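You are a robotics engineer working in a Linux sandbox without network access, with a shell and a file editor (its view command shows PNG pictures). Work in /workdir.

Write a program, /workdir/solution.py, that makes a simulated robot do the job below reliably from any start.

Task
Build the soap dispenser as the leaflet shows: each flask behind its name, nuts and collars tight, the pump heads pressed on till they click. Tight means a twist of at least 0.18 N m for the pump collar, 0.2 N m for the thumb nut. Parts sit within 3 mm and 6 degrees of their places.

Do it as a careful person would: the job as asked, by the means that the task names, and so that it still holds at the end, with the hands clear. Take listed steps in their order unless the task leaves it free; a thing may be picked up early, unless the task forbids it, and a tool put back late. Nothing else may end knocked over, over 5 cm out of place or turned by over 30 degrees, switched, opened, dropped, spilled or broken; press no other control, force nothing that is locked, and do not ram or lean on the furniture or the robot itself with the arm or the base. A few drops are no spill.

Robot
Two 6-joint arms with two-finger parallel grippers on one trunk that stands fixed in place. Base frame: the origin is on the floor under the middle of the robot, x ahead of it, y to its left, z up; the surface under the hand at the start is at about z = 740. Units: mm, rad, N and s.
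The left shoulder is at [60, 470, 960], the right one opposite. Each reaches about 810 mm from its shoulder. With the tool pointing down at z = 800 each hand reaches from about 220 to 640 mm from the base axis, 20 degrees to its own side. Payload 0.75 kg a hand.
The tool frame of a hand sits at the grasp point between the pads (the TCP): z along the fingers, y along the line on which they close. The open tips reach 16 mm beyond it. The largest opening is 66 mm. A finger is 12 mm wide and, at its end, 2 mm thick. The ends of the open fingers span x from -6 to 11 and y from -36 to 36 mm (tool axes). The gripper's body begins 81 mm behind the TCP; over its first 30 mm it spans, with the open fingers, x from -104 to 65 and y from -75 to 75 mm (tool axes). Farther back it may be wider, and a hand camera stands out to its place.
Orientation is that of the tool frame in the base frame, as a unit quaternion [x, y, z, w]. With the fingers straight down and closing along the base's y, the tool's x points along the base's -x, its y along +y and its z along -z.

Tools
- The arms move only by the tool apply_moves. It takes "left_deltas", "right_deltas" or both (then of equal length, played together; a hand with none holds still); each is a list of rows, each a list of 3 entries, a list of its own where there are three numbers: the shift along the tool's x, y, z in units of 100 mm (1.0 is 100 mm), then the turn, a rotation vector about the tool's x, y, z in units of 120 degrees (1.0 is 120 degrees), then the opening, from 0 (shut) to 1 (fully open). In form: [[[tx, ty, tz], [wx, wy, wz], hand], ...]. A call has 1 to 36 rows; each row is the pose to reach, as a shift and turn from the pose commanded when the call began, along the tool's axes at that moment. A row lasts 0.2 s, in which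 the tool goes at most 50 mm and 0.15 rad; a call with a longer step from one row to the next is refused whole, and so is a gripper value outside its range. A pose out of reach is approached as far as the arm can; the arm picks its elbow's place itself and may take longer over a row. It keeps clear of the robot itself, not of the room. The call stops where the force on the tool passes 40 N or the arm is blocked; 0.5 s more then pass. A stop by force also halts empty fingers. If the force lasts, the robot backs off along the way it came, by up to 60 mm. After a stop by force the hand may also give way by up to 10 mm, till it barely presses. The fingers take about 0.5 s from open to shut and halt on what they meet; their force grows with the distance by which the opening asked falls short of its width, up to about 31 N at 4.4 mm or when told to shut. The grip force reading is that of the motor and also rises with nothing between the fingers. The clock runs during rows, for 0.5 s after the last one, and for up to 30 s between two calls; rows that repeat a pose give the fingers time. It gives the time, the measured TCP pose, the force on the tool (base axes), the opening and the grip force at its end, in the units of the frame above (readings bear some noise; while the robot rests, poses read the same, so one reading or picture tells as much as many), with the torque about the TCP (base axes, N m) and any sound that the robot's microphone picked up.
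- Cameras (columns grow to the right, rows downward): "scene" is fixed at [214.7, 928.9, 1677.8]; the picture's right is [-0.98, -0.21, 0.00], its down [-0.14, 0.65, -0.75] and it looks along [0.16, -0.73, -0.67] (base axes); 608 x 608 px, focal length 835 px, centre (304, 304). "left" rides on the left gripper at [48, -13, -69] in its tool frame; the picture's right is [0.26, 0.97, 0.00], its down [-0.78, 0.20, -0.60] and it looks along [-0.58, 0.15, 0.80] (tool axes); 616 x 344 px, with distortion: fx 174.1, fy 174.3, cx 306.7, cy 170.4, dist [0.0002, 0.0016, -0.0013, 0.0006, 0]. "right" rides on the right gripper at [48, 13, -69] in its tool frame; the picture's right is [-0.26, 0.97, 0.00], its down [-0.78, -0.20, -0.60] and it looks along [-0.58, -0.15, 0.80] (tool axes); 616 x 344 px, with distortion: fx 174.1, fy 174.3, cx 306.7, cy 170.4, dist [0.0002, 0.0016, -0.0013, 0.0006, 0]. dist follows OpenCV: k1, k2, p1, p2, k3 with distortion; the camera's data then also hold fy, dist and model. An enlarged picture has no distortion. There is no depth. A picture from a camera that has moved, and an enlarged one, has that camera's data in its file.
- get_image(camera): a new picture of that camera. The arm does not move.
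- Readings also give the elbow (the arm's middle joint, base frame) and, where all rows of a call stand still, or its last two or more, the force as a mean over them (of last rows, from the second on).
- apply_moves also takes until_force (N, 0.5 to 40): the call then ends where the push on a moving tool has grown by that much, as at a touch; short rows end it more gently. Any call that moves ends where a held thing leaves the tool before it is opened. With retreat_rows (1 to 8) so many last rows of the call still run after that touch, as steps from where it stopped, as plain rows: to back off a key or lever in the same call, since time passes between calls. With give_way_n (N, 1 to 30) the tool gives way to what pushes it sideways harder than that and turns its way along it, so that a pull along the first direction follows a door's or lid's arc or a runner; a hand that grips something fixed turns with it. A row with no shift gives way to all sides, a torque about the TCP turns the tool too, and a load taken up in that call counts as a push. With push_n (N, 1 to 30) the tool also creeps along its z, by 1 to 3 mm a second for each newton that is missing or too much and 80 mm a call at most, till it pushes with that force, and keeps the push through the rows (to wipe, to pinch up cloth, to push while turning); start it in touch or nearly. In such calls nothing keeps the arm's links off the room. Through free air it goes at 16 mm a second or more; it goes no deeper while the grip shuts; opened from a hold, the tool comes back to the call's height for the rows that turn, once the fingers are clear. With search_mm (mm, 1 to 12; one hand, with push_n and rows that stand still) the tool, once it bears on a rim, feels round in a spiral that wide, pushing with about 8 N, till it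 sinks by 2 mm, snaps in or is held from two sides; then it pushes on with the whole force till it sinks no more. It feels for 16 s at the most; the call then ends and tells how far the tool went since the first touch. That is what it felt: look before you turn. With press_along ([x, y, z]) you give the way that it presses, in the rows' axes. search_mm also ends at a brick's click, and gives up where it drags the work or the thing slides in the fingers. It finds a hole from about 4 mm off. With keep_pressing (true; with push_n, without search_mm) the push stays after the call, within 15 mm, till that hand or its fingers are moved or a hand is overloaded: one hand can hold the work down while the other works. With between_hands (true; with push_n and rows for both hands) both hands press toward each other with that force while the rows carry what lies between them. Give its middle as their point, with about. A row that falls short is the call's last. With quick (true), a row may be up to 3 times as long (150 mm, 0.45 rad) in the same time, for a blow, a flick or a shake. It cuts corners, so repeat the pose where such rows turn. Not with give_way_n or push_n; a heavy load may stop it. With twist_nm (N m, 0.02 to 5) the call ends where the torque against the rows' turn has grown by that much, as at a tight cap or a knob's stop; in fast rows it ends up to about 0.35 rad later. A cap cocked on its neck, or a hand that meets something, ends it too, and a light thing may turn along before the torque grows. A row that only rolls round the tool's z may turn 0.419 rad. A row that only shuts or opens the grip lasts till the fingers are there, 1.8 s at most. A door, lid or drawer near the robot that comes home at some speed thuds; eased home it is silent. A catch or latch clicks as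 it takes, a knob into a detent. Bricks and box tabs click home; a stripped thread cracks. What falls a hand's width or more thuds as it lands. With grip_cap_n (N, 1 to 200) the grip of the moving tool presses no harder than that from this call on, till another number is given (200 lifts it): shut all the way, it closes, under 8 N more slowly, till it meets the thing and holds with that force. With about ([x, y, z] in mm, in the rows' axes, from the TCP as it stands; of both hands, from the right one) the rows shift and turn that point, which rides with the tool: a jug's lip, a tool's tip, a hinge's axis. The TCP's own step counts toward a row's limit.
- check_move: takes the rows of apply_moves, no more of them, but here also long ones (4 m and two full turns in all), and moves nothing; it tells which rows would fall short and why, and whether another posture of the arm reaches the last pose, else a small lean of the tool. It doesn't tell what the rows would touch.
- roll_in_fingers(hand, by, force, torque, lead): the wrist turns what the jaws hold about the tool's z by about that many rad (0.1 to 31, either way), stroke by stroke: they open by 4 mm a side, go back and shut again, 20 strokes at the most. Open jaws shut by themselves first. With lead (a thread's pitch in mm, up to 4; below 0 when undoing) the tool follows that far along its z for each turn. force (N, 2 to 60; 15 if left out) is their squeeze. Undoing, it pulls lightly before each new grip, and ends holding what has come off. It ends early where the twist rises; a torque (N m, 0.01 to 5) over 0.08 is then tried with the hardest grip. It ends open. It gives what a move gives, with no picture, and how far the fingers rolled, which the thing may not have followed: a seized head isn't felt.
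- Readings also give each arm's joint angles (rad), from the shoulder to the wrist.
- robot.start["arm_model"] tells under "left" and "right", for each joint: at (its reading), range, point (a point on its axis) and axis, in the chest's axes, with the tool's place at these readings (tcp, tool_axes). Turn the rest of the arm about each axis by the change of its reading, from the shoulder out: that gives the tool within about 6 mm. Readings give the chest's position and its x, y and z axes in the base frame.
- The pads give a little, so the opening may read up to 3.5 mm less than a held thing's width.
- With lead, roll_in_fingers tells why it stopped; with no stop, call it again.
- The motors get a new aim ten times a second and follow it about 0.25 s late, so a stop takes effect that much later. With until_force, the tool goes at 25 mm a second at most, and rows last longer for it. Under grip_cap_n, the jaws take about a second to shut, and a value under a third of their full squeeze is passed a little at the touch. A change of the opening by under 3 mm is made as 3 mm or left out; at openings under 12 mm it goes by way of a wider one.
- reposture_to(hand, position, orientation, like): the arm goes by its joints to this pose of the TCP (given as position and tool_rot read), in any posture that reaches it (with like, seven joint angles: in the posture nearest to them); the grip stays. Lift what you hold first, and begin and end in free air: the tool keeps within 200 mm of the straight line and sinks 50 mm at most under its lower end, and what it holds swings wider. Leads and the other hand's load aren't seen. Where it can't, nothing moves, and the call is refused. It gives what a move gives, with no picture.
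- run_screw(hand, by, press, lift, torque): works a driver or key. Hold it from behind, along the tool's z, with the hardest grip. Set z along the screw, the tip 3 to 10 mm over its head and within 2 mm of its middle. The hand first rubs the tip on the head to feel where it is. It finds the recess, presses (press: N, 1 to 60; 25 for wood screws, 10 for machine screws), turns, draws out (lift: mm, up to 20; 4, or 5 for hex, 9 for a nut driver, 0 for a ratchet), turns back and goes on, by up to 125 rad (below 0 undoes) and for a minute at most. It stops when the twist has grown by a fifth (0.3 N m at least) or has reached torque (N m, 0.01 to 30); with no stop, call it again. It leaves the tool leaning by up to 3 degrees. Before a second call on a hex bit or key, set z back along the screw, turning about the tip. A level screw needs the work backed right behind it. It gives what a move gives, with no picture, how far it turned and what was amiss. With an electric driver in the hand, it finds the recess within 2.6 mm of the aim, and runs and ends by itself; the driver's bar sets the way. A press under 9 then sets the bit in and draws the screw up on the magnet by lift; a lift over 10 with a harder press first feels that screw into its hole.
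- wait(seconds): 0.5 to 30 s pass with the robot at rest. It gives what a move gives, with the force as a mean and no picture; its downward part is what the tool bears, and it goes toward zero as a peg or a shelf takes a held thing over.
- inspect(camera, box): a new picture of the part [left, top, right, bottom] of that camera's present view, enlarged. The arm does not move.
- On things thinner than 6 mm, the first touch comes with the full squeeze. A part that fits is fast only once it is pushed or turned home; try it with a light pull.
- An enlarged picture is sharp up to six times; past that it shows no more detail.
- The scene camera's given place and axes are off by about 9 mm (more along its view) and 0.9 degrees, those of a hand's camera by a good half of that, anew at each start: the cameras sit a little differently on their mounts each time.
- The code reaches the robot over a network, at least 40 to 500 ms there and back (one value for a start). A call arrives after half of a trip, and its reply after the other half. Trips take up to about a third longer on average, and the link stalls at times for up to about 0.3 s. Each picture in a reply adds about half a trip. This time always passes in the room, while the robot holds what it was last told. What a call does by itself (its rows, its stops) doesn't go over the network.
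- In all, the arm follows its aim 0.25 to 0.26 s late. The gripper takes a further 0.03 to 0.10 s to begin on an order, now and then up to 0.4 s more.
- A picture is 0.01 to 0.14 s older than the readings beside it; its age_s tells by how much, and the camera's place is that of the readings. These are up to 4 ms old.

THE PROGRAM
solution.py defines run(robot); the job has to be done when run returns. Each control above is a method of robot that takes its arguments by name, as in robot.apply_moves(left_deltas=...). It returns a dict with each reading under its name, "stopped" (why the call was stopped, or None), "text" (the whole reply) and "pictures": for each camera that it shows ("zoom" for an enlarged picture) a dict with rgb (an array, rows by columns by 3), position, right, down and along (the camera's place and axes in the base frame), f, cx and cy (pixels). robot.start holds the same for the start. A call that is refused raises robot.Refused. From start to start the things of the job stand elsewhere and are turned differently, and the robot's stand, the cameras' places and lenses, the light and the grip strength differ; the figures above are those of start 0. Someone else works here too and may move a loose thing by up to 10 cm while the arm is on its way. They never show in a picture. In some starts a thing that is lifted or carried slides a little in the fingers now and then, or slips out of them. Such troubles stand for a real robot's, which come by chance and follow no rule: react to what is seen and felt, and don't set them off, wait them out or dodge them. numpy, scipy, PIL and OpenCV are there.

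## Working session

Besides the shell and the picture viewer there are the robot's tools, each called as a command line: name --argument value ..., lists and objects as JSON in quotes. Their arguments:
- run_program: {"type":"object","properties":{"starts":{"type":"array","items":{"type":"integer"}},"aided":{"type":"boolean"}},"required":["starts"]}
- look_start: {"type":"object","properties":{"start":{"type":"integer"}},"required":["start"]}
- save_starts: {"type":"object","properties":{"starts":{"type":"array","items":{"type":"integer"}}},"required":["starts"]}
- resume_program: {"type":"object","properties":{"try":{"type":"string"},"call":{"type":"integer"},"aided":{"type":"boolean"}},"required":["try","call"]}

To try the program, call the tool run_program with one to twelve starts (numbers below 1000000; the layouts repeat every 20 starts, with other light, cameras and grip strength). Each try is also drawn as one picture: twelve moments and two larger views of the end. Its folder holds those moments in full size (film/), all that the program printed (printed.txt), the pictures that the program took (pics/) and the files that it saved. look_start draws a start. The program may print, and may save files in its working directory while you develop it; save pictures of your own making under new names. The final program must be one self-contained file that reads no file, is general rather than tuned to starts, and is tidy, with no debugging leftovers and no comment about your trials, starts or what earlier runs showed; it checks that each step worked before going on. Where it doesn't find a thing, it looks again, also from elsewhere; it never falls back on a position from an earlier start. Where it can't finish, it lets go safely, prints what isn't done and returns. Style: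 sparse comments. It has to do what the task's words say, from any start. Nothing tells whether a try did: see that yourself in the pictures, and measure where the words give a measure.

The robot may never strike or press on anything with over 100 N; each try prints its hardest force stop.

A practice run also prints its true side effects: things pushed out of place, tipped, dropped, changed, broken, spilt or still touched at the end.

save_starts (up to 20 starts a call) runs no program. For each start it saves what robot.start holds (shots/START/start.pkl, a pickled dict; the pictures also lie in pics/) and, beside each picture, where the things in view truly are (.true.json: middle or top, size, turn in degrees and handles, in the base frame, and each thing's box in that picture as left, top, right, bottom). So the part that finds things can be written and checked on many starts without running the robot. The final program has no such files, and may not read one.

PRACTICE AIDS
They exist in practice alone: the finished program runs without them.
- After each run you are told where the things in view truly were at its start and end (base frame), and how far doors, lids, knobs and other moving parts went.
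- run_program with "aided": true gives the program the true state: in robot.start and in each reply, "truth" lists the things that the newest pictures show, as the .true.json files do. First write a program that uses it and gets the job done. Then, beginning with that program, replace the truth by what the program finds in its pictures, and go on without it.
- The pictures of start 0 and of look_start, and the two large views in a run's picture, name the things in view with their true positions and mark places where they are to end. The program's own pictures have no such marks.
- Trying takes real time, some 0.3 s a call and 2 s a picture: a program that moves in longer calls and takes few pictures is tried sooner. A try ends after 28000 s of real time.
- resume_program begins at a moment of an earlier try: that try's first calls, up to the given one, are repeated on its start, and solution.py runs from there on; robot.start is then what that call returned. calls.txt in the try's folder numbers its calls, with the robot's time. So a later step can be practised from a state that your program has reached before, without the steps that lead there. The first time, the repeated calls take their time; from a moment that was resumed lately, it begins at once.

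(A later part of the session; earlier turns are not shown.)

```bash
cd /workdir; cat src/70_work.py
```

```text
# Handling parts

LEFT_KINDS, RIGHT_KINDS = ('tray', 'flask'), ('nut', 'head', 'collar')
SNUG, TIGHT, BARELY_TIGHT = 0.15, 0.28, 0.22


class Worker:
    """The two arms and what they know of the board."""

    def __init__(self, robot):
        self.scene = Scene()
        self.arms = self.left, self.right = Arm(robot, 'left'), Arm(robot, 'right')
        self.active, self.stand_seen = None, False

    def use(self, arm):
        """Clears the other arm out of the way."""
        if self.active is not arm:
            other = self.right if arm is self.left else self.left
            self.park(other)
            arm.calibration.adopt(other.calibration)
            self.active = arm

    def park(self, arm):
        q = arm.chain.inverse(aim((330, -480 * arm.chain.sign, 1050), 0, 0))
        if np.abs(arm.q - q).max() > 0.1:
            self.travel(arm, arm.calibration.hand(q))

    def travel(self, arm, H):
        """Goes up, over everything and down to the hand pose H."""
        relief, start = self.scene.relief(), arm.hand
        skin = hand_skin(max(arm.width, arm.opening))[::3]
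        if arm.held:
            skin = np.vstack([skin, apply(arm.load, arm.held.skin)])
        tall = any(thing.kind == 'flask' and not thing.placed and thing is not arm.held for thing in self.scene.things)
        floor = NECK_TOP if tall else 780
        for level in range(780, 1200, 15):
            ends = [raised(T, max(0, level - apply(T, skin)[:, 2].min())) for T in (start, H)]
            over = np.linspace(arm.joints(ends[0]), arm.joints(ends[1]), 25)
            points = apply(np.array([arm.calibration.hand(q) for q in over]), skin)
            if np.all(points[..., 2] > np.maximum(relief.height(points, 24), floor) + 22):
                break
        arm.move(arm.line(start, ends[0]) + [over[-1]] + arm.line(ends[1], H), 32)

    def look(self, arm, points):
        """Pictures of the whole view and of the points, after which the calibration is fresh."""
        views = [arm.picture(), arm.picture(points)]
        self.stand_seen = self.scene.sight_each(arm, views)
        return views

    def view_from(self, arm, spot, azimuth, tilt, distance):
        """Turns the camera on a spot; azimuth counts from straight ahead toward the other arm."""
        self.use(arm)
        arm.opening = FULL_WIDTH
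        anchor = arm.mount[:3, 3] * (1, 0, 1) + distance * np.array([-0.24, 0, 0.97])
        self.travel(arm, aim(spot, arm.chain.sign * rad(azimuth), rad(tilt), anchor))

    def calibrate(self, arm):
        """Finds the stand, the camera's place on the hand and the joints' offsets."""
        scene, side = self.scene, -arm.chain.sign
        for spot in ((-40, 0, 770), (-80, 60 * side, 770), (0, -30 * side, 790)):
            self.view_from(arm, spot, 25, 20, 370)
            views = [arm.picture(), arm.picture(grid((-160, 80), (-200, 200), [770]))]
            mount = calibrate_mount(arm, views[0])
            if mount.share > 0.75:
                arm.mount = inv(mount.T)
                seen = scene.locate(arm, views)
                if seen.share > 0.66 and seen.count > 500:
                    scene.take_in(arm, seen)
                    break
        else:
            return False
        for spot, azimuth, tilt, distance in (((-20, 0, 790), 45, 35, 260), ((-20, 60 * side, 790), 5, 35, 260),
                                              ((-130, 0, 760), 20, 8, 310)):
            self.view_from(arm, spot, azimuth, tilt, distance)
            views = [arm.picture(), arm.picture(np.array(spot) + grid((-90, 90), (-120, 120), [0]))]
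            scene.sight(arm, views, scene.landmarks())
        return True

    def survey(self, arm, spot, azimuth, tilt, wanted):
        """Checks the loose things in view, and searches for the missing ones of the wanted kinds."""
        scene = self.scene
        self.view_from(arm, spot, azimuth, tilt, 310)
        views = self.look(arm, np.array(spot) + grid((-110, 110), (-130, 130), [0]))
        for thing in scene.standing():
            near = norm((thing.T - arm.camera)[:3, 3]) < 420
            if near and not thing.placed and scene.visible(arm, views[0], apply(thing.T, thing.core)).all():
                seen = scene.match_resting(arm, views, thing, thing.T, 2.0)
                if seen.share < 0.7 and seen.count > 0:
                    seen = self.examine(arm, thing, thing.T)
                    if seen.share < 0.55 and seen.count > 0:
                        thing.T, thing.landmark = None, False
        missed = set()
        for thing in scene.things:
            if thing.T is None and thing.kind in wanted and thing.name not in missed:
                for T in scene.candidates(arm, views, thing):
                    seen = self.examine(arm, thing, T)
                    if seen.share > 0.7 and seen.count > 60:
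                        thing.T = upright(*seen.T[:2, 3], T[2, 3], yaw_of(seen.T))
                        break
                else:
                    missed.add(thing.name)

    def examine(self, arm, thing, T):
        return self.scene.match_resting(arm, [arm.picture(apply(T, thing.skin))], thing, T)

    def find(self, name):
        """Looks from one place after another until loose things of this name have been seen."""
        wanted = self.scene.loose(name)
        kind = wanted[0].kind
        near = [(arm, (-130, -240 * arm.chain.sign, 760), 10, 8) for arm in self.arms]
        far = [(arm, (-20, -245 * arm.chain.sign, 790), 10, 18) for arm in self.arms]
        middle = [(arm, (-150, -30 * arm.chain.sign, 760), 25, 10) for arm in self.arms]
        aslant = [(arm, (-60, -280 * arm.chain.sign, 770), 50, 10) for arm in self.arms]
        places = (far + near if kind in ('flask', 'insert') else near + far) + middle + aslant
        known = [thing.T[:2, 3] for thing in wanted if thing.T is not None]
        if known:
            places.sort(key=lambda place: norm(place[1][:2] - np.mean(known, axis=0)))
        else:
            places.sort(key=lambda place: (place[0] is self.left) != (kind in LEFT_KINDS))
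        for arm, spot, azimuth, tilt in places:
            self.survey(arm, spot, azimuth, tilt, (LEFT_KINDS if arm is self.left else RIGHT_KINDS) + (kind,))
            found = [thing for thing in wanted if thing.T is not None]
            if found:
                return found
        raise Trouble(f'no {name} was found')

    def reach_for(self, move):
        """Brings the open fingers round the thing."""
        arm, thing, grasps = move.arm, move.thing, GRASPS[move.thing.kind]
        self.use(arm)
        arm.opening = grasps.opening
        over = min(thing.skin[:, 2].max() - apply(move.grasp, Grasps.TIPS)[2] + 6, 25)
        aside = pose(way_out(thing.T @ move.grasp))
        self.travel(arm, aside @ raised(thing.T @ move.grasp, over + 32))
        for close in (False, True):
            views = self.look(arm, apply(thing.T, thing.skin))
            seen = self.scene.match_resting(arm, views, thing, thing.T, 2.0 if close else 3.0)
            if seen.share < 0.62 or seen.count < 40:
                thing.T, thing.landmark = None, False
                raise Trouble(f'the {thing.name} is not where it was')
            thing.T = seen.T if lean_of(thing.T) > 0.03 else upright(*seen.T[:3, 3], yaw_of(seen.T))
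            if not close:
                above = raised(thing.T @ move.grasp, over)
                arm.move(arm.line(arm.hand, aside @ above, above), 10)
        arm.lower(Grasps.TIPS, apply(thing.T @ move.grasp, Grasps.TIPS), 1.4)

    @staticmethod
    def clasp(arm, thing):
        grasps = GRASPS[thing.kind]
        arm.calibration.loosen(0.6)
        arm.grip(0)
        if not grasps.least < arm.width < grasps.width + 1.5:
            arm.grip(grasps.opening)
            raise Trouble(f'the fingers missed the {thing.name}')

    def take(self, move):
        arm, thing = move.arm, move.thing
        self.reach_for(move)
        miss = inv(arm.hand) @ thing.T @ move.grasp
        self.clasp(arm, thing)
        centred = pose(apply(miss, Grasps.TIPS) * (1, 0, 1), rot_y(rotvec(miss[:3, :3])[1])) @ pose(-Grasps.TIPS)
        arm.held, arm.load, arm.clicked = thing, centred @ inv(move.grasp), False
        if not on_plate(thing.T):
            thing.origin = inv(self.scene.board.T) @ pose(way_out(arm.hand)) @ thing.T
        thing.T, thing.landmark = None, False
        arm.lift(GRASPS[thing.kind].clear)

    def check_load(self, arm):
        """Sees how the thing sits in the fingers, where it may have slid; tells whether it was found there."""
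        thing = arm.held
        views = self.look(arm, apply(arm.hand @ arm.load, thing.skin))
        side = np.array([0.3, 0.004]) if thing.kind == 'tray' else np.array([1, 0.02])
        axis, fits = arm.load[:3, 2] * (thing.kind in ('head', 'flask')), []
        roll = np.r_[np.cross(arm.load[:3, 3] - Grasps.TIPS, axis), axis]
        for shift, turn in ((2, 0.05), (6, 0.2)):
            spread = np.diag([shift, side[0], shift, side[1], turn, side[1]]) ** 2 + turn ** 2 * np.outer(roll, roll)
            fits.append(self.scene.match(arm, views, thing, arm.hand @ arm.load, arm.hand @ pose(Grasps.TIPS), spread))
            if fits[0].share > 0.72:
                break
        seen = max(fits, key=lambda seen: seen.share)
        if seen.share > 0.56:
            arm.load = inv(arm.hand) @ seen.T
        return seen.share > 0.56

    def hover(self, arm, target):
        """Lines the held thing up over the target; tells whether it was seen in the fingers.

        Where it hides the stand, the hand looks from aside first.
        """
        def over(back, up):
            return pose((-back, 0, GRASPS[arm.held.kind].clear + up)) @ target @ inv(arm.load)

        self.travel(arm, over(55 * (arm.held.kind == 'yoke' and on_plate(target)), 14))
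        self.check_load(arm)
        if on_plate(target) and not self.stand_seen:
            arm.move(arm.line(arm.hand, over(70, 25)), 15)
            self.check_load(arm)
        arm.move(arm.line(arm.hand, over(0, 10), over(0, 0)), 8)
        seen = self.check_load(arm)
        if arm.held.period:
            arm.turn_to(target @ inv(arm.load), Grasps.TIPS, 1.5)
        return seen

    def centre_on(self, arm, hosts, target):
        """The target, moved onto the tops of the parts that take the held thing, as they stand now."""
        views = [arm.picture(apply(hosts[0].T, hosts[0].top) + grid((-12, 12), (-12, 12), (-35, 0)))]
        for host in hosts:
            seen = self.scene.match_resting(arm, views, host, host.T, 1.2, 0.5)
            if seen.share > 0.7 and seen.count > 30:
                host.settle(seen.T, host.T[2, 3])
        x, y = np.average([host.T[:2, 3] for host in hosts], axis=0, weights=(2, 1)[:len(hosts)])
        return upright(x, y, target[2, 3], yaw_of(target))

    @staticmethod
    def wiggle(arm, point, size):
        """Slides a blocked thing round in a spiral, outward and back; tells whether it has dropped."""
        start, out = apply(arm.hand, point), arm.outward()
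        turn = np.linspace(0, 8 * np.pi, 33)[1:, None]
        swell = np.sin(turn / 8)
        offsets = swell * (size * np.cos(turn) * np.cross(UP, out) + (0.8 + 0.3 * size) * np.sin(turn) * out)
        yaws = swell * rad(0.27 * size) * np.sin(0.6 * turn)
        arm.nudge(*about(start, upright(*offsets.T, *yaws.T)))
        return apply(arm.hand, point)[2] < start[2] - 1.8

    def feel_in(self, arm, target, entry):
        """Lowers the held thing by feel; tells whether it went home."""
        kind, slack = arm.held.kind, GRASPS[arm.held.kind].slack
        lead = apply(inv(arm.load), Grasps.TIPS) * (1, 1, 0) if kind == 'tray' else 70 * UP * (kind == 'insert')
        point, goal = apply(arm.load, lead), apply(target, lead)
        # The tray goes in with its gripped corner well inside the rails and is then drawn against them.
        corner = np.sign(goal - target[:3, 3]) * (1, 1, 0) * (kind == 'tray' and entry > 0)
        aimed = goal - 1.2 * corner
        arm.calibration.loosen(1.5)
        height = arm.lower(point, aimed, -3, entry)
        for size in (4, 6.5, 9.5):
            if entry and slack < height < entry + 6:
                if self.wiggle(arm, point, size):
                    height = arm.lower(point, aimed, -3, entry)
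                else:
                    arm.shift(0.65 * (aimed - apply(arm.hand, point)) * (1, 1, 0))
        if height < slack and corner.any():
            for _ in range(5):
                arm.shift(0.55 * (goal + 3 * corner - apply(arm.hand, point)) * (1, 1, 0) - 0.5 * UP)
        return height < slack

    def let_go(self, arm, thing):
        arm.relax()
        arm.grip(GRASPS[thing.kind].opening)
        if arm.held:
            arm.held, thing.T = None, arm.hand @ arm.load
        arm.lift(35)

    def set_down(self, move, hosts=()):
        """Tries the target and places close round it until the held thing goes home; a head has to click."""
        arm, kind, fitted = move.arm, move.thing.kind, on_plate(move.target)
        entry = GRASPS[kind].entry if fitted or kind == 'insert' else 0
        for x, y in (0, 0), (0, 0), (1.4, 0), (-1.4, 0), (0, 1.4), (0, -1.4):
            if not self.hover(arm, move.target) and move.direct:
                return False
            if hosts and move.direct:
                move.target = self.centre_on(arm, hosts, move.target)
            if self.feel_in(arm, pose((x, y, 0)) @ move.target, entry):
                if kind != 'head' or not fitted or self.press(arm):
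                    return True
        return False

    def put_back(self, arm):
        """Sets the held thing down where it came from or, if that is out of reach, at another free place."""
        thing, scene = arm.held, self.scene
        places = np.array([scene.board.T @ thing.origin] + resting_places(scene, scene.relief(), thing))
        place = places[np.isfinite(reach_cost(arm, places @ inv(arm.load))).argmax()]
        self.set_down(Move(0, thing, arm, inv(arm.load), place, direct=False))
        self.let_go(arm, thing)
        self.sits(arm, thing, place)

    def sits(self, arm, thing, seat):
        """Looks where the thing has come to rest, if need be from a second place; tells whether that is the seat."""
        left, play, tray = thing.T, GRASPS[thing.kind].play, thing.kind == 'tray'
        for afar in (True,) if tray else (False, True):
            if afar:
                self.view_from(arm, apply(seat, thing.middle), 25, 25, 170 + thing.radius)
            views = self.look(arm, np.vstack([apply(T, thing.skin) for T in (seat, left)]))
            if tray:
                seen = self.scene.match(arm, views, thing, seat, seat, [1.5, 1.5, 1.5, 0.015, 0.04, 0.012])
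            else:
                seen = self.scene.match_resting(arm, views, thing, seat, 1.5, 1.0)
            if seen.share < 0.85:
                other = self.scene.match_resting(arm, views, thing, left, 3.0, 3.0, 0.06)
                if other.share > seen.share + 0.08 and other.count > seen.count and other.T[2, 3] > seat[2, 3] - 3:
                    seen = other
            thing.T = seen.T if seen.share > 0.55 and seen.count > 30 else None
            off = inv(seat) @ seen.T
            rise = apply(off, thing.skin * (1, 1, 0))[:, 2].max()
            if thing.T is not None and np.abs(off[:2, 3]).max() < play and rise < 2.7 and lean_of(off) < 0.06:
                thing.settle(seen.T, seat[2, 3])
                return True
        return False

    def back_off(self):
        """After a mishap: finds out whether the hand still holds anything, and lifts it."""
        arm = self.active
        if arm.held:
            arm.grip(0)
            if arm.width < GRASPS[arm.held.kind].least:
                arm.held = None
        if not arm.held:
            arm.grip(min(max(arm.width + 10, arm.opening), FULL_WIDTH))
        arm.lift(35)

    def screw(self, thing, seat, turns):
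        """Turns a nut or collar down, stroke by stroke, until it withstands the tightening twist."""
        move, stroke = plan_strokes(self.scene, self.arms, thing, seat)
        arm, grasps = move.arm, GRASPS[thing.kind]
        if not np.isfinite(move.cost):
            raise Trouble(f'no hand can turn the {thing.name}')
        thing.T = pose(thing.T[:3, 3])
        self.reach_for(move)
        home, dip, turned, snug, slips = thing.T[:2, 3], 3.0, 0.0, False, 0
        while turned < 2 * np.pi * turns:
            self.clasp(arm, thing)
            H, axis, tight = arm.hand, thing.T[:3, 3], max(TIGHT - 0.03 * slips, BARELY_TIGHT)
            angle, pace, limit = (min(stroke, 0.8), 0.05, tight) if snug else (stroke, 0.14, SNUG)
            # Each stroke bears down a little and draws the stand back to where it was.
            path = arm.arc(H, axis, -angle, np.r_[(home - axis[:2]).clip(-4, 4), -dip])
            stopped = not arm.play(arm.rows(path, turn=pace), twist_nm=limit)
            if stopped and snug:
                break
            angle = wrap(azimuth_of(thing.T @ move.grasp) - azimuth_of(arm.hand))
            dip = np.clip(dip + 0.7 * (arm.hand - H)[2, 3], 3, 7)
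            if stopped:
                arm.relax()
            else:
                slips = slips + 1 if snug else 0
            turned, snug = turned + max(angle, 0.3), stopped
            arm.grip(grasps.opening)
            turned_grasp = about(axis, upright(0, 0, 0, -angle)) @ thing.T @ move.grasp
            arm.move(arm.arc(turned_grasp, axis, angle), turn=0.14, trust=0.6)
            seen = self.scene.match_resting(arm, [arm.picture(apply(thing.T, thing.skin))], thing, thing.T, 1.0, 2.0)
            if seen.share > 0.6:
                thing.T = pose(seen.T[:3, 3])
            arm.lower(Grasps.TIPS, apply(thing.T @ move.grasp, Grasps.TIPS), 2.0)
        self.let_go(arm, thing)
        return turned < 2 * np.pi * turns

    @staticmethod
    def press(arm):
        """Presses the held head straight down, harder and harder until it clicks."""
        rest, push = arm.q + arm.lead(arm.q, np.zeros(6)), arm.strain(arm.load[:3, 3], -UP)
        try:
            for force in (8, 14, 19, 23, 27, 31, 35):
                if arm.clicked:
                    break
                arm.play([rest + (force - 2) * push, rest + force * push])
            arm.play([rest + part * force * push for part in (0.7, 0.4, 0.1)])
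        except Trouble:
            if not arm.clicked:
                raise
        return arm.clicked
```

```bash
cd /workdir; cat src/80_job.py src/90_run.py
```

```text
# The job

NUT_START, NUT_SEAT, COLLAR_START, COLLAR_SEAT, HEAD_SEAT = 865.0, 859.1, 872.9, 866.9, 898.2
MIDDLE_FIRST = (1, 0, 2)


class Job(Worker):
    def __init__(self, robot):
        super().__init__(robot)
        self.mishaps = Trouble, robot.Refused
        self.seats = {}

    def persist(self, attempt, tries, failure):
        """Repeats an attempt until it succeeds."""
        troubled = False
        for _ in range(tries):
            try:
                if troubled:
                    self.back_off()
                troubled = False
                if attempt():
                    return
            except self.mishaps as mishap:
                troubled = True
                print('Trying again:', mishap)
        raise Trouble(failure)

    def put(self, name, seat, *hosts):
        """Brings a loose part of this name to the seat, which lies on the hosts; a head is pressed on as well."""
        move = None

        def attempt():
            nonlocal move
            if not self.active.held:
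                choices = [move.thing] if move and move.thing.T is not None else self.find(name)
                move = min((plan(self.scene, self.arms, thing, seat) for thing in choices), key=lambda m: m.cost)
                if not np.isfinite(move.cost):
                    move = None
                    raise Trouble(f'no hand can take the {name}')
                self.take(move)
            arm, thing = move.arm, move.thing
            if not self.set_down(move, hosts):
                self.put_back(arm)
                return False
            self.let_go(arm, thing)
            return (self.sits(arm, thing, move.target) or thing.kind == 'head') and move.direct

        self.persist(attempt, 8, f'the {name} did not go into its place')
        thing = move.thing
        thing.placed, thing.landmark = True, thing.kind in ('flask', 'yoke')
        self.seats[thing] = move.target
        return thing

    def tighten(self, thing, height, turns):
        seat = upright(*thing.T[:2, 3], height)

        def attempt():
            if thing.T is None:
                thing.T = seat
            tight = self.screw(thing, seat, turns + 2)
            return self.sits(self.active, thing, seat) and tight

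        self.persist(attempt, 4, f'the {thing.name} did not get tight')
        self.seats[thing] = seat

    def point_spout(self, head):
        """Turns a head that does not point over the tray."""
        seat = self.seats[head]

        def attempt():
            if head.T is None:
                head.T = seat
            elif abs(yaw_of(head.T)) < rad(2.5):
                return True
            relief = self.scene.relief([head])
            move = min((plan_move(arm, relief, head, head.T, seat) for arm in self.arms), key=lambda m: m.cost)
            self.reach_for(move)
            arm = move.arm
            self.clasp(arm, head)
            for _ in range(4):
                arm.turn_to(upright(0, 0, 0, -yaw_of(head.T)) @ arm.hand, Grasps.TIPS)
                halfway = blend(head.T, pose(head.T[:3, 3]), 0.5)
                seen = self.scene.match_resting(arm, self.look(arm, apply(seat, head.skin)), head, halfway, 1.5)
                if seen.share < 0.6 or abs(yaw_of(seen.T)) < rad(2):
                    break
                head.T = seen.T
            self.let_go(arm, head)
            self.sits(arm, head, seat)
            return head.T is not None and abs(yaw_of(head.T)) < rad(3.5)

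        self.persist(attempt, 4, 'a spout does not point over the tray')

    def placed(self, kind):
        """The parts of this kind on the stand, from left to right."""
        return sorted((thing for thing in self.seats if thing.kind == kind), key=lambda thing: -self.seats[thing][1, 3])

    def find_stand(self):
        for arm in (self.right, self.left):
            self.persist(lambda: self.calibrate(arm), 2, f'the {arm.side} camera did not find the stand')

    def set_tray(self):
        self.put('tray', upright(TRAY_X, 0, PLATE_TOP))

    def set_flasks(self):
        for name, y in zip(FLASKS, POCKETS):
            self.put(name, upright(0, y, PLATE_TOP))

    def set_yoke(self):
        x, y = 0.7 * np.mean([flask.T[:2, 3] for flask in self.placed('flask')], axis=0)
        self.put('yoke', upright(x, y, POST_TOP))

    def screw_nuts(self):
        for y in STUDS:
            self.tighten(self.put('nut', upright(0, y, NUT_START)), NUT_SEAT, 6)

    def set_inserts(self):
        for flask in self.placed('flask'):
            self.put('insert', upright(*flask.T[:2, 3], INSERT_SEAT), flask)

    def screw_collars(self):
        for k in MIDDLE_FIRST:
            flask, insert = self.placed('flask')[k], self.placed('insert')[k]
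            self.tighten(self.put('collar', upright(*flask.T[:2, 3], COLLAR_START), insert, flask), COLLAR_SEAT, 3)

    def press_heads(self):
        for k in MIDDLE_FIRST:
            insert, collar = self.placed('insert')[k], self.placed('collar')[k]
            self.point_spout(self.put('head', upright(*collar.T[:2, 3], HEAD_SEAT), insert, collar))

    def clear_hands(self):
        for arm in self.arms:
            self.park(arm)

    def give_up(self):
        """Sets down what the hand still holds and takes both hands away."""
        try:
            self.back_off()
            if self.active.held:
                self.put_back(self.active)
            self.clear_hands()
        except self.mishaps as mishap:
            print('The hands are not clear:', mishap)

    def steps(self):
        return [('finding the stand', self.find_stand), ('the drip tray', self.set_tray), ('the flasks', self.set_flasks),
                ('the yoke', self.set_yoke), ('the thumb nuts', self.screw_nuts), ('the pump inserts', self.set_inserts),
                ('the collars', self.screw_collars), ('the pump heads', self.press_heads), ('clearing the hands', self.clear_hands)]


def run(robot):
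    job = Job(robot)
    steps = job.steps()
    for k, (_, step) in enumerate(steps):
        try:
            step()
        except job.mishaps as mishap:
            print('Giving up:', mishap)
            print('Not done:', ', '.join(name for name, _ in steps[k:]))
            job.give_up()
            return
    print('The soap dispenser is built.')
```

```bash
cd /workdir; cat src/10_geom.py src/20_parts.py
```

```text
"""Builds the soap dispenser. Lengths are in mm, angles in rad.

Poses are in the stand's frame unless said otherwise: its origin lies on the floor under the middle
pocket, x points from the tray to the flasks, y to the left and z up.
"""
import cv2
import numpy as np
from scipy.spatial import ConvexHull
from scipy.spatial.transform import Rotation

rad, deg, norm, inv = np.radians, np.degrees, np.linalg.norm, np.linalg.inv
UP = np.array([0.0, 0.0, 1.0])


class Trouble(Exception):
    """A step did not work."""


# Poses

def rot(v):
    return Rotation.from_rotvec(v).as_matrix()


def rotvec(R):
    return Rotation.from_matrix(R).as_rotvec()


def rot_y(a):
    c, s = np.cos(a), np.sin(a)
    return np.array([[c, 0, s], [0, 1, 0], [-s, 0, c]])


def rot_z(a):
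    c, s = np.cos(a), np.sin(a)
    return np.array([[c, -s, 0], [s, c, 0], [0, 0, 1]])


def pose(p=(0, 0, 0), R=np.eye(3)):
    T = np.eye(4)
    T[:3, :3], T[:3, 3] = R, p
    return T


def upright(x, y, z, yaw=0.0):
    x, y, z, yaw = np.broadcast_arrays(x, y, z, yaw)
    return twist(np.stack([x, y, z, 0 * yaw, 0 * yaw, yaw], -1))


def raised(T, dz):
    return pose(dz * UP) @ T


def apply(T, P):
    if T.ndim > 2:
        return P @ T[:, :3, :3].transpose(0, 2, 1) + T[:, None, :3, 3]
    return np.asarray(P, float) @ T[:3, :3].T + T[:3, 3]


def twist(x):
    x = np.array(x, float)
    T = np.tile(np.eye(4), x.shape[:-1] + (1, 1))
    T[..., :3, :3], T[..., :3, 3] = rot(x[..., 3:]), x[..., :3]
    return T


def untwist(T):
    return np.r_[T[:3, 3], rotvec(T[:3, :3])]


def about(point, motion):
    return pose(point) @ motion @ pose(-np.asarray(point, float))


def blend(A, B, s):
    turn = rot(s * rotvec(B[:3, :3] @ A[:3, :3].T))
    return pose(A[:3, 3] + s * (B[:3, 3] - A[:3, 3]), turn @ A[:3, :3])


def yaw_of(T):
    return np.arctan2(T[1, 0] - T[0, 1], T[0, 0] + T[1, 1])


def azimuth_of(H):
    return np.arctan2(-H[0, 1], H[1, 1])


def lean_of(T):
    return np.arccos(np.clip(T[2, 2], -1, 1))


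def wrap(a, period=2 * np.pi):
    return (a + period / 2) % period - period / 2


def grid(*axes):
    return np.array(np.meshgrid(*axes, indexing='ij'), float).reshape(len(axes), -1).T


def span(reach, step):
    return np.arange(-int(reach / step), int(reach / step) + 1) * step


# Shapes

class Shape:
    """A rigid thing: convex solids that hide and collide, and the edges that a camera sees."""

    def __init__(self, step):
        self.step = step
        self.solids, self.marks, self.cones = [], [], []

    def spread(self, length):
        n = max(2, int(length / self.step + 0.37))
        return (np.arange(n) + 0.5) / n

    def line(self, a, b, face=(0, 0, 0)):
        """An edge; a rounded one shows only while the face with this normal is turned away."""
        a, b = np.asarray(a, float), np.asarray(b, float)
        s = self.spread(norm(b - a))[:, None]
        self.marks.append((a + s * (b - a), np.tile((b - a) / len(s), (len(s), 1)), np.arange(len(s)), face))

    def frame(self, x0, x1, y0, y1, z, cut=0.0, lip=0):
        """A level rectangle; lip is 1 for the outer and -1 for the inner edge of a rounded rim."""
        for x, y, out in ((x0, y0, -lip), (x1, y1, lip)):
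            self.line((x, y0 + cut, z), (x, y1 - cut, z), (out, 0, 0))
            self.line((x0 + cut, y, z), (x1 - cut, y, z), (0, out, 0))

    def ring(self, r, z, x=0.0, y=0.0, face=(0, 0, 0)):
        a = 2 * np.pi * self.spread(max(2 * np.pi * r, 16 * self.step))
        c, s = r * np.cos(a), r * np.sin(a)
        steps = np.c_[-s, c, 0 * a] * 2 * np.pi / len(a)
        self.marks.append((np.c_[x + c, y + s, z + 0 * a], steps, np.arange(len(a)), face))

    def solid(self, corners):
        corners = np.asarray(corners, float)
        planes = np.unique(ConvexHull(corners).equations.round(5), axis=0)
        middle = (corners.min(0) + corners.max(0)) / 2
        self.solids.append((corners, planes, middle, norm(corners - middle, axis=1).max()))

    def block(self, x0, x1, y0, y1, z0, z1):
        self.solid(grid((x0, x1), (y0, y1), (z0, z1)))

    def box(self, x0, x1, y0, y1, z0, z1, solid=True):
        if solid:
            self.block(x0, x1, y0, y1, z0, z1)
        self.frame(x0, x1, y0, y1, z0)
        self.frame(x0, x1, y0, y1, z1)
        if z1 - z0 > 9:
            for x, y in grid((x0, x1), (y0, y1)):
                self.line((x, y, z0), (x, y, z1))

    def cone(self, r0, z0, r1, z1, x=0.0, y=0.0, solid=True, outline=True):
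        if outline:
            self.cones.append((r0, z0, r1, z1, x, y, self.spread(z1 - z0)))
        if solid:
            a = np.arange(16) * np.pi / 8
            self.solid(np.vstack([np.c_[x + r * np.cos(a), y + r * np.sin(a), z + 0 * a]
                                  for r, z in ((r0, z0), (r1, z1))]))

    def corners(self):
        return np.vstack([solid[0] for solid in self.solids])

    def edges(self, eye):
        """Edge points, the step along the edge at each, and each point's number on its edge."""
        marks = [(P, D, number) for P, D, number, face in self.marks if (eye - P[0]) @ face <= 0]
        for r0, z0, r1, z1, x, y, s in self.cones:
            at_eye = r0 + (r1 - r0) * (eye[2] - z0) / (z1 - z0)
            cos = at_eye / max(np.hypot(eye[0] - x, eye[1] - y), 1e-6)
            for side in (-1, 1) if abs(cos) < 0.95 else ():
                a = np.arctan2(eye[1] - y, eye[0] - x) + side * np.arccos(cos)
                p0 = np.array([x + r0 * np.cos(a), y + r0 * np.sin(a), z0])
                d = np.array([x + r1 * np.cos(a), y + r1 * np.sin(a), z1]) - p0
                marks.append((p0 + s[:, None] * d, np.tile(d / len(s), (len(s), 1)), np.arange(len(s))))
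        return [np.concatenate(column) for column in zip(*marks)]

    def hides(self, eye, P, grow):
        hidden = np.zeros(len(P), bool)
        D = P - eye
        length = np.einsum('ij,ij->i', D, D)
        for _, planes, middle, radius in self.solids:
            off = np.clip(D @ (middle - eye) / length, 0, 1)[:, None] * D + eye - middle
            near = np.flatnonzero((np.einsum('ij,ij->i', off, off) < (radius + grow + 1) ** 2) & ~hidden)
            if len(near):
                slope = D[near] @ planes[:, :3].T
                slope[np.abs(slope) < 1e-9] = 1e-9
                t = (grow - planes[:, 3] - planes[:, :3] @ eye) / slope
                hidden[near] = np.where(slope < 0, t, 0).max(1).clip(0) < np.where(slope > 0, t, 1).min(1).clip(None, 1)
        return hidden

    def skin(self, step):
        """Points spread over the solids' faces."""
        points = []
        for corners, *_ in self.solids:
            for a, b, c in corners[ConvexHull(corners).simplices]:
                n = int(max(norm(b - a), norm(c - a), norm(c - b)) / step * 2) + 2
                uv = grid(*[np.linspace(0, 1, n)] * 2)
                points.append(a + uv[uv.sum(1) < 1.001] @ [b - a, c - a])
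        points = np.vstack([self.corners()] + points)
        return points[np.unique(np.round(points / step), axis=0, return_index=True)[1]]


class Group:
    """Several shapes, each with its pose, seen as one."""

    def __init__(self, members):
        self.members = [(shape, T, inv(T)) for shape, T in members]

    def edges(self, eye):
        marks = []
        for shape, T, back in self.members:
            P, D, number = shape.edges(apply(back, eye))
            marks.append((apply(T, P), D @ T[:3, :3].T, number))
        return [np.concatenate(column) for column in zip(*marks)]

    def hides(self, eye, P, grow):
        hidden = np.zeros(len(P), bool)
        for shape, _, back in self.members:
            hidden[~hidden] = shape.hides(apply(back, eye), apply(back, P[~hidden]), grow)
        return hidden


TABLE_TOP, BOARD_TOP, PLATE_TOP, CRADLE_TOP = 740.0, 752.0, 764.0, 799.3
POST_TOP, STUD_TOP, NECK_TOP, INSERT_SEAT = 854.1, 872.1, 878.0, 777.9
BOARD_NEAR, BOARD_FAR, BOARD_SIDE = -240.3, 77.8, 338.8
POCKETS, STUDS, TRAY_X = (60.0, 0.0, -60.0), (110.1, -110.1), -59.05
FLASKS = ('shampoo flask', 'body wash flask', 'lotion flask')
YOKE_REST = upright(-205.3, 0, 764)
RACK_PLACES = [upright(34.9, y, 755.6) for y in (-190.3, -245.4, -300.4)]


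def floor_at(x, y):
    return np.where((x > BOARD_NEAR) & (x < BOARD_FAR) & (np.abs(y) < BOARD_SIDE), BOARD_TOP, TABLE_TOP)


def on_plate(T):
    return -90 < T[0, 3] < 39 and abs(T[1, 3]) < 125


def under_rack(points, reach=0.0):
    """Which points lie between the rack's legs, well below its bar and at most reach in front of it."""
    x, y, z = np.moveaxis(points, -1, 0)
    return (x > 17 - reach) & (np.abs(y + 245.3) < 55 + reach) & (z < 821)


def board_shape():
    s = Shape(4.0)
    s.box(BOARD_NEAR, BOARD_FAR, -BOARD_SIDE, BOARD_SIDE, TABLE_TOP, BOARD_TOP)
    return s


def blocks_shape():
    s = Shape(2.0)
    for y in (-85, 85):
        s.block(-229, -181.5, y - 5, y + 5, BOARD_TOP, PLATE_TOP)
    return s


def base_shape():
    s = Shape(2.0)
    s.box(-89.4, 38.4, -124.1, 124.1, BOARD_TOP, PLATE_TOP)
    for rail in ((-86.05, -81.3, -49.75, 49.75), (-36.8, -32.2, -49.75, 49.75),
                 (-80.0, -38.2, 86.3, 90.9), (-80.0, -38.2, -90.9, -86.3)):
        s.box(*rail, PLATE_TOP, 768.3)
    s.box(-26.5, 26.5, -89.9, 89.9, PLATE_TOP, CRADLE_TOP, solid=False)
    for m in (-1, 1):
        s.block(m * 23.05, m * 26.5, -89.9, 89.9, PLATE_TOP, CRADLE_TOP)
        s.block(-26.5, 26.5, m * 23.05, m * 36.95, PLATE_TOP, CRADLE_TOP)
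        s.block(-26.5, 26.5, m * 83.05, m * 89.9, PLATE_TOP, CRADLE_TOP)
    for y in POCKETS:
        for z in (PLATE_TOP, CRADLE_TOP):
            s.frame(-23.05, 23.05, y - 23.05, y + 23.05, z)
    for y in STUDS:
        s.cone(5.97, PLATE_TOP, 5.97, POST_TOP, 0, y)
        s.cone(2.97, POST_TOP, 2.97, STUD_TOP - 1.2, 0, y)
        for r, z in ((5.97, PLATE_TOP), (5.97, POST_TOP), (2.0, STUD_TOP)):
            s.ring(r, z, 0, y)
    return s


def rack_shape():
    s = Shape(2.0)
    s.box(17.2, 52.7, -330.15, -160.5, 850.8, 855.4)
    for y in (-330.15, -168.0):
        s.box(17.2, 52.7, y, y + 7.5, BOARD_TOP, 850.8)
    return s


def yoke_shape():
    s = Shape(1.5)
    s.box(-20.7, 20.7, -122.8, 122.8, 0, 5)
    for y in POCKETS:
        s.ring(13.3, 5, 0, y)
    for y in STUDS:
        s.ring(3.9, 5, 0, y)
    return s


def knurled_shape(radius, rim, bore, height, chamfer, underside=()):
    s = Shape(0.8)
    s.cone(radius, 1, radius, height - chamfer)
    s.cone(rim, 0, rim, height, outline=False)
    s.ring(rim, height)
    s.ring(bore, height)
    s.ring(radius, 0.5, face=-UP)
    for r in underside:
        s.ring(r, 0, face=UP)
    return s


def head_shape():
    s = Shape(0.8)
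    for cone in ((9.3, 0, 9.3, 12.9), (12.44, 12.9, 12.44, 19.8), (12.44, 19.8, 11.04, 22)):
        s.cone(*cone)
    for r, z in ((4.9, 0), (9.3, 0), (12.44, 12.9), (11.04, 22)):
        s.ring(r, z)
    s.box(-33.35, -10, -3.16, 3.16, 14.5, 20.6)
    return s


def insert_shape():
    s = Shape(1.0)
    for cone in ((2.87, 0, 2.87, 63.4), (2.87, 63.4, 7.87, 70.6), (7.87, 70.6, 7.87, 99.6),
                 (6.95, 101.7, 6.95, 118.9), (3.35, 119.6, 3.35, 130.3)):
        s.cone(*cone)
    s.cone(11.3, 99.6, 11.3, 101.7, outline=False)
    for r, z in ((11.3, 99.6), (11.3, 101.7), (6.95, 101.7), (6.5, 119.6), (2.66, 131)):
        s.ring(r, z)
    return s


def flask_shape():
    s = Shape(1.5)
    s.solid(np.r_[grid((-21.8, 21.8), (-19, 19), (0, 88.5)), grid((-19, 19), (-21.8, 21.8), (0, 88.5))])
    for x, y in grid((-18.8, 18.8), (-18.8, 18.8)):
        s.cone(3, 3, 3, 85.5, x, y, solid=False)
    s.frame(-21.1, 21.1, -21.1, 21.1, 0.7, 3)
    s.frame(-20.9, 20.9, -20.9, 20.9, 88.5, 3)
    s.cone(12, 92, 12, 114)
    s.ring(11.45, 114)
    s.ring(9.84, 114)
    for side in range(4):
        label = grid([21.82], (-17.6, 17.6), (44.5, 78.8))[[0, 1, 3, 2]] @ rot_z(side * np.pi / 2)
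        for k in range(4):
            s.line(label[k], label[k - 1])
    return s


def tray_shape():
    s = Shape(1.5)
    s.block(-20.3, 20.3, -84.3, 84.3, 1.1, 6.2)
    for m in (-1, 1):
        s.block(m * 18.45, m * 20.3, -84.3, 84.3, 1.1, 17.8)
        s.block(-20.3, 20.3, m * 82.45, m * 84.3, 1.1, 17.8)
    for inset, z, lip in ((0.7, 1.1, 0), (0.45, 17.7, 1), (2.55, 17.8, -1), (4.55, 6.2, 0)):
        s.frame(inset - 21, 21 - inset, inset - 85, 85 - inset, z, 3, lip)
    return s


def finger_shape(side):
    """The shut finger on one side, in the hand's frame: the tool's, but centred on the tips."""
    def inner(x, z):
        return np.array([x, side * 0.1 * (16 - z), z])

    def outer(x, y, z):
        return np.array([x, side * y, z])

    s = Shape(0.8)
    front, back, tip = inner(5.74, 16), inner(-4.3, 16), outer(5.74, 1.68, 16)
    heel, knuckle, palm, window = inner(-28.6, -52), outer(16.24, 24.9, -37), inner(16.5, -39), inner(-0.5, -1.7)
    s.solid([front, back, tip, heel, knuckle, palm, outer(-4.3, 1.68, 16), outer(-28.6, 24.9, -52),
             inner(10, -60), outer(10, 26, -60)])
    root = (17, -39), (22, -50), (22, -58), (16, -68), (16, -85), (-25, -85), (-28, -55)
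    s.solid([inner(x, z) for x, z in root] + [outer(x, 27, z) for x, z in root])
    for a, b, part in ((front, back, 1), (back, heel, 0.92), (tip, knuckle, 0.9), (front, palm, 0.9),
                       (window, inner(-18.6, -52), 1), (window, inner(6.04, -35), 1)):
        s.line(a, a + part * (b - a))
    return s


def palm_shape():
    s = Shape(1.0)
    s.block(-28, 26, -76, 76, -104, -80)
    s.block(-32, 26, -26, 26, -215, -104)
    s.block(-107, -32, -24, 24, -135, -92)
    s.solid([(x, y, z) for x, z in ((38, -75), (52, -63), (64, -78), (52, -90), (24, -92)) for y in (-23, 23)])
    return s


BOARD, BLOCKS, BASE, RACK = board_shape(), blocks_shape(), base_shape(), rack_shape()
SHAPES = {'tray': tray_shape(), 'flask': flask_shape(), 'yoke': yoke_shape(), 'head': head_shape(),
          'insert': insert_shape(), 'nut': knurled_shape(13.17, 12.68, 3.23, 13, 1),
          'collar': knurled_shape(16.7, 15.86, 7.46, 16, 2, (12.8, 16.0))}
LEAFLET_SKIN = grid(np.arange(125, 240, 3), span(300, 3), [1010])
BASE_SKIN, BOARD_SKIN = BASE.skin(3.0), np.vstack([RACK.skin(3.0), BLOCKS.skin(3.0), LEAFLET_SKIN])
FINGERS = {side: finger_shape(side) for side in (-1, 1)}
FINGER_SKINS = {side: finger.skin(3.5) for side, finger in FINGERS.items()}
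PALM_SKIN = palm_shape().skin(8.0)


def fingers(width):
    return Group([(finger, pose((0, side * width / 2, 0))) for side, finger in FINGERS.items()])


def hand_skin(width):
    return np.vstack([skin + (0, side * width / 2, 0) for side, skin in FINGER_SKINS.items()] + [PALM_SKIN])
```

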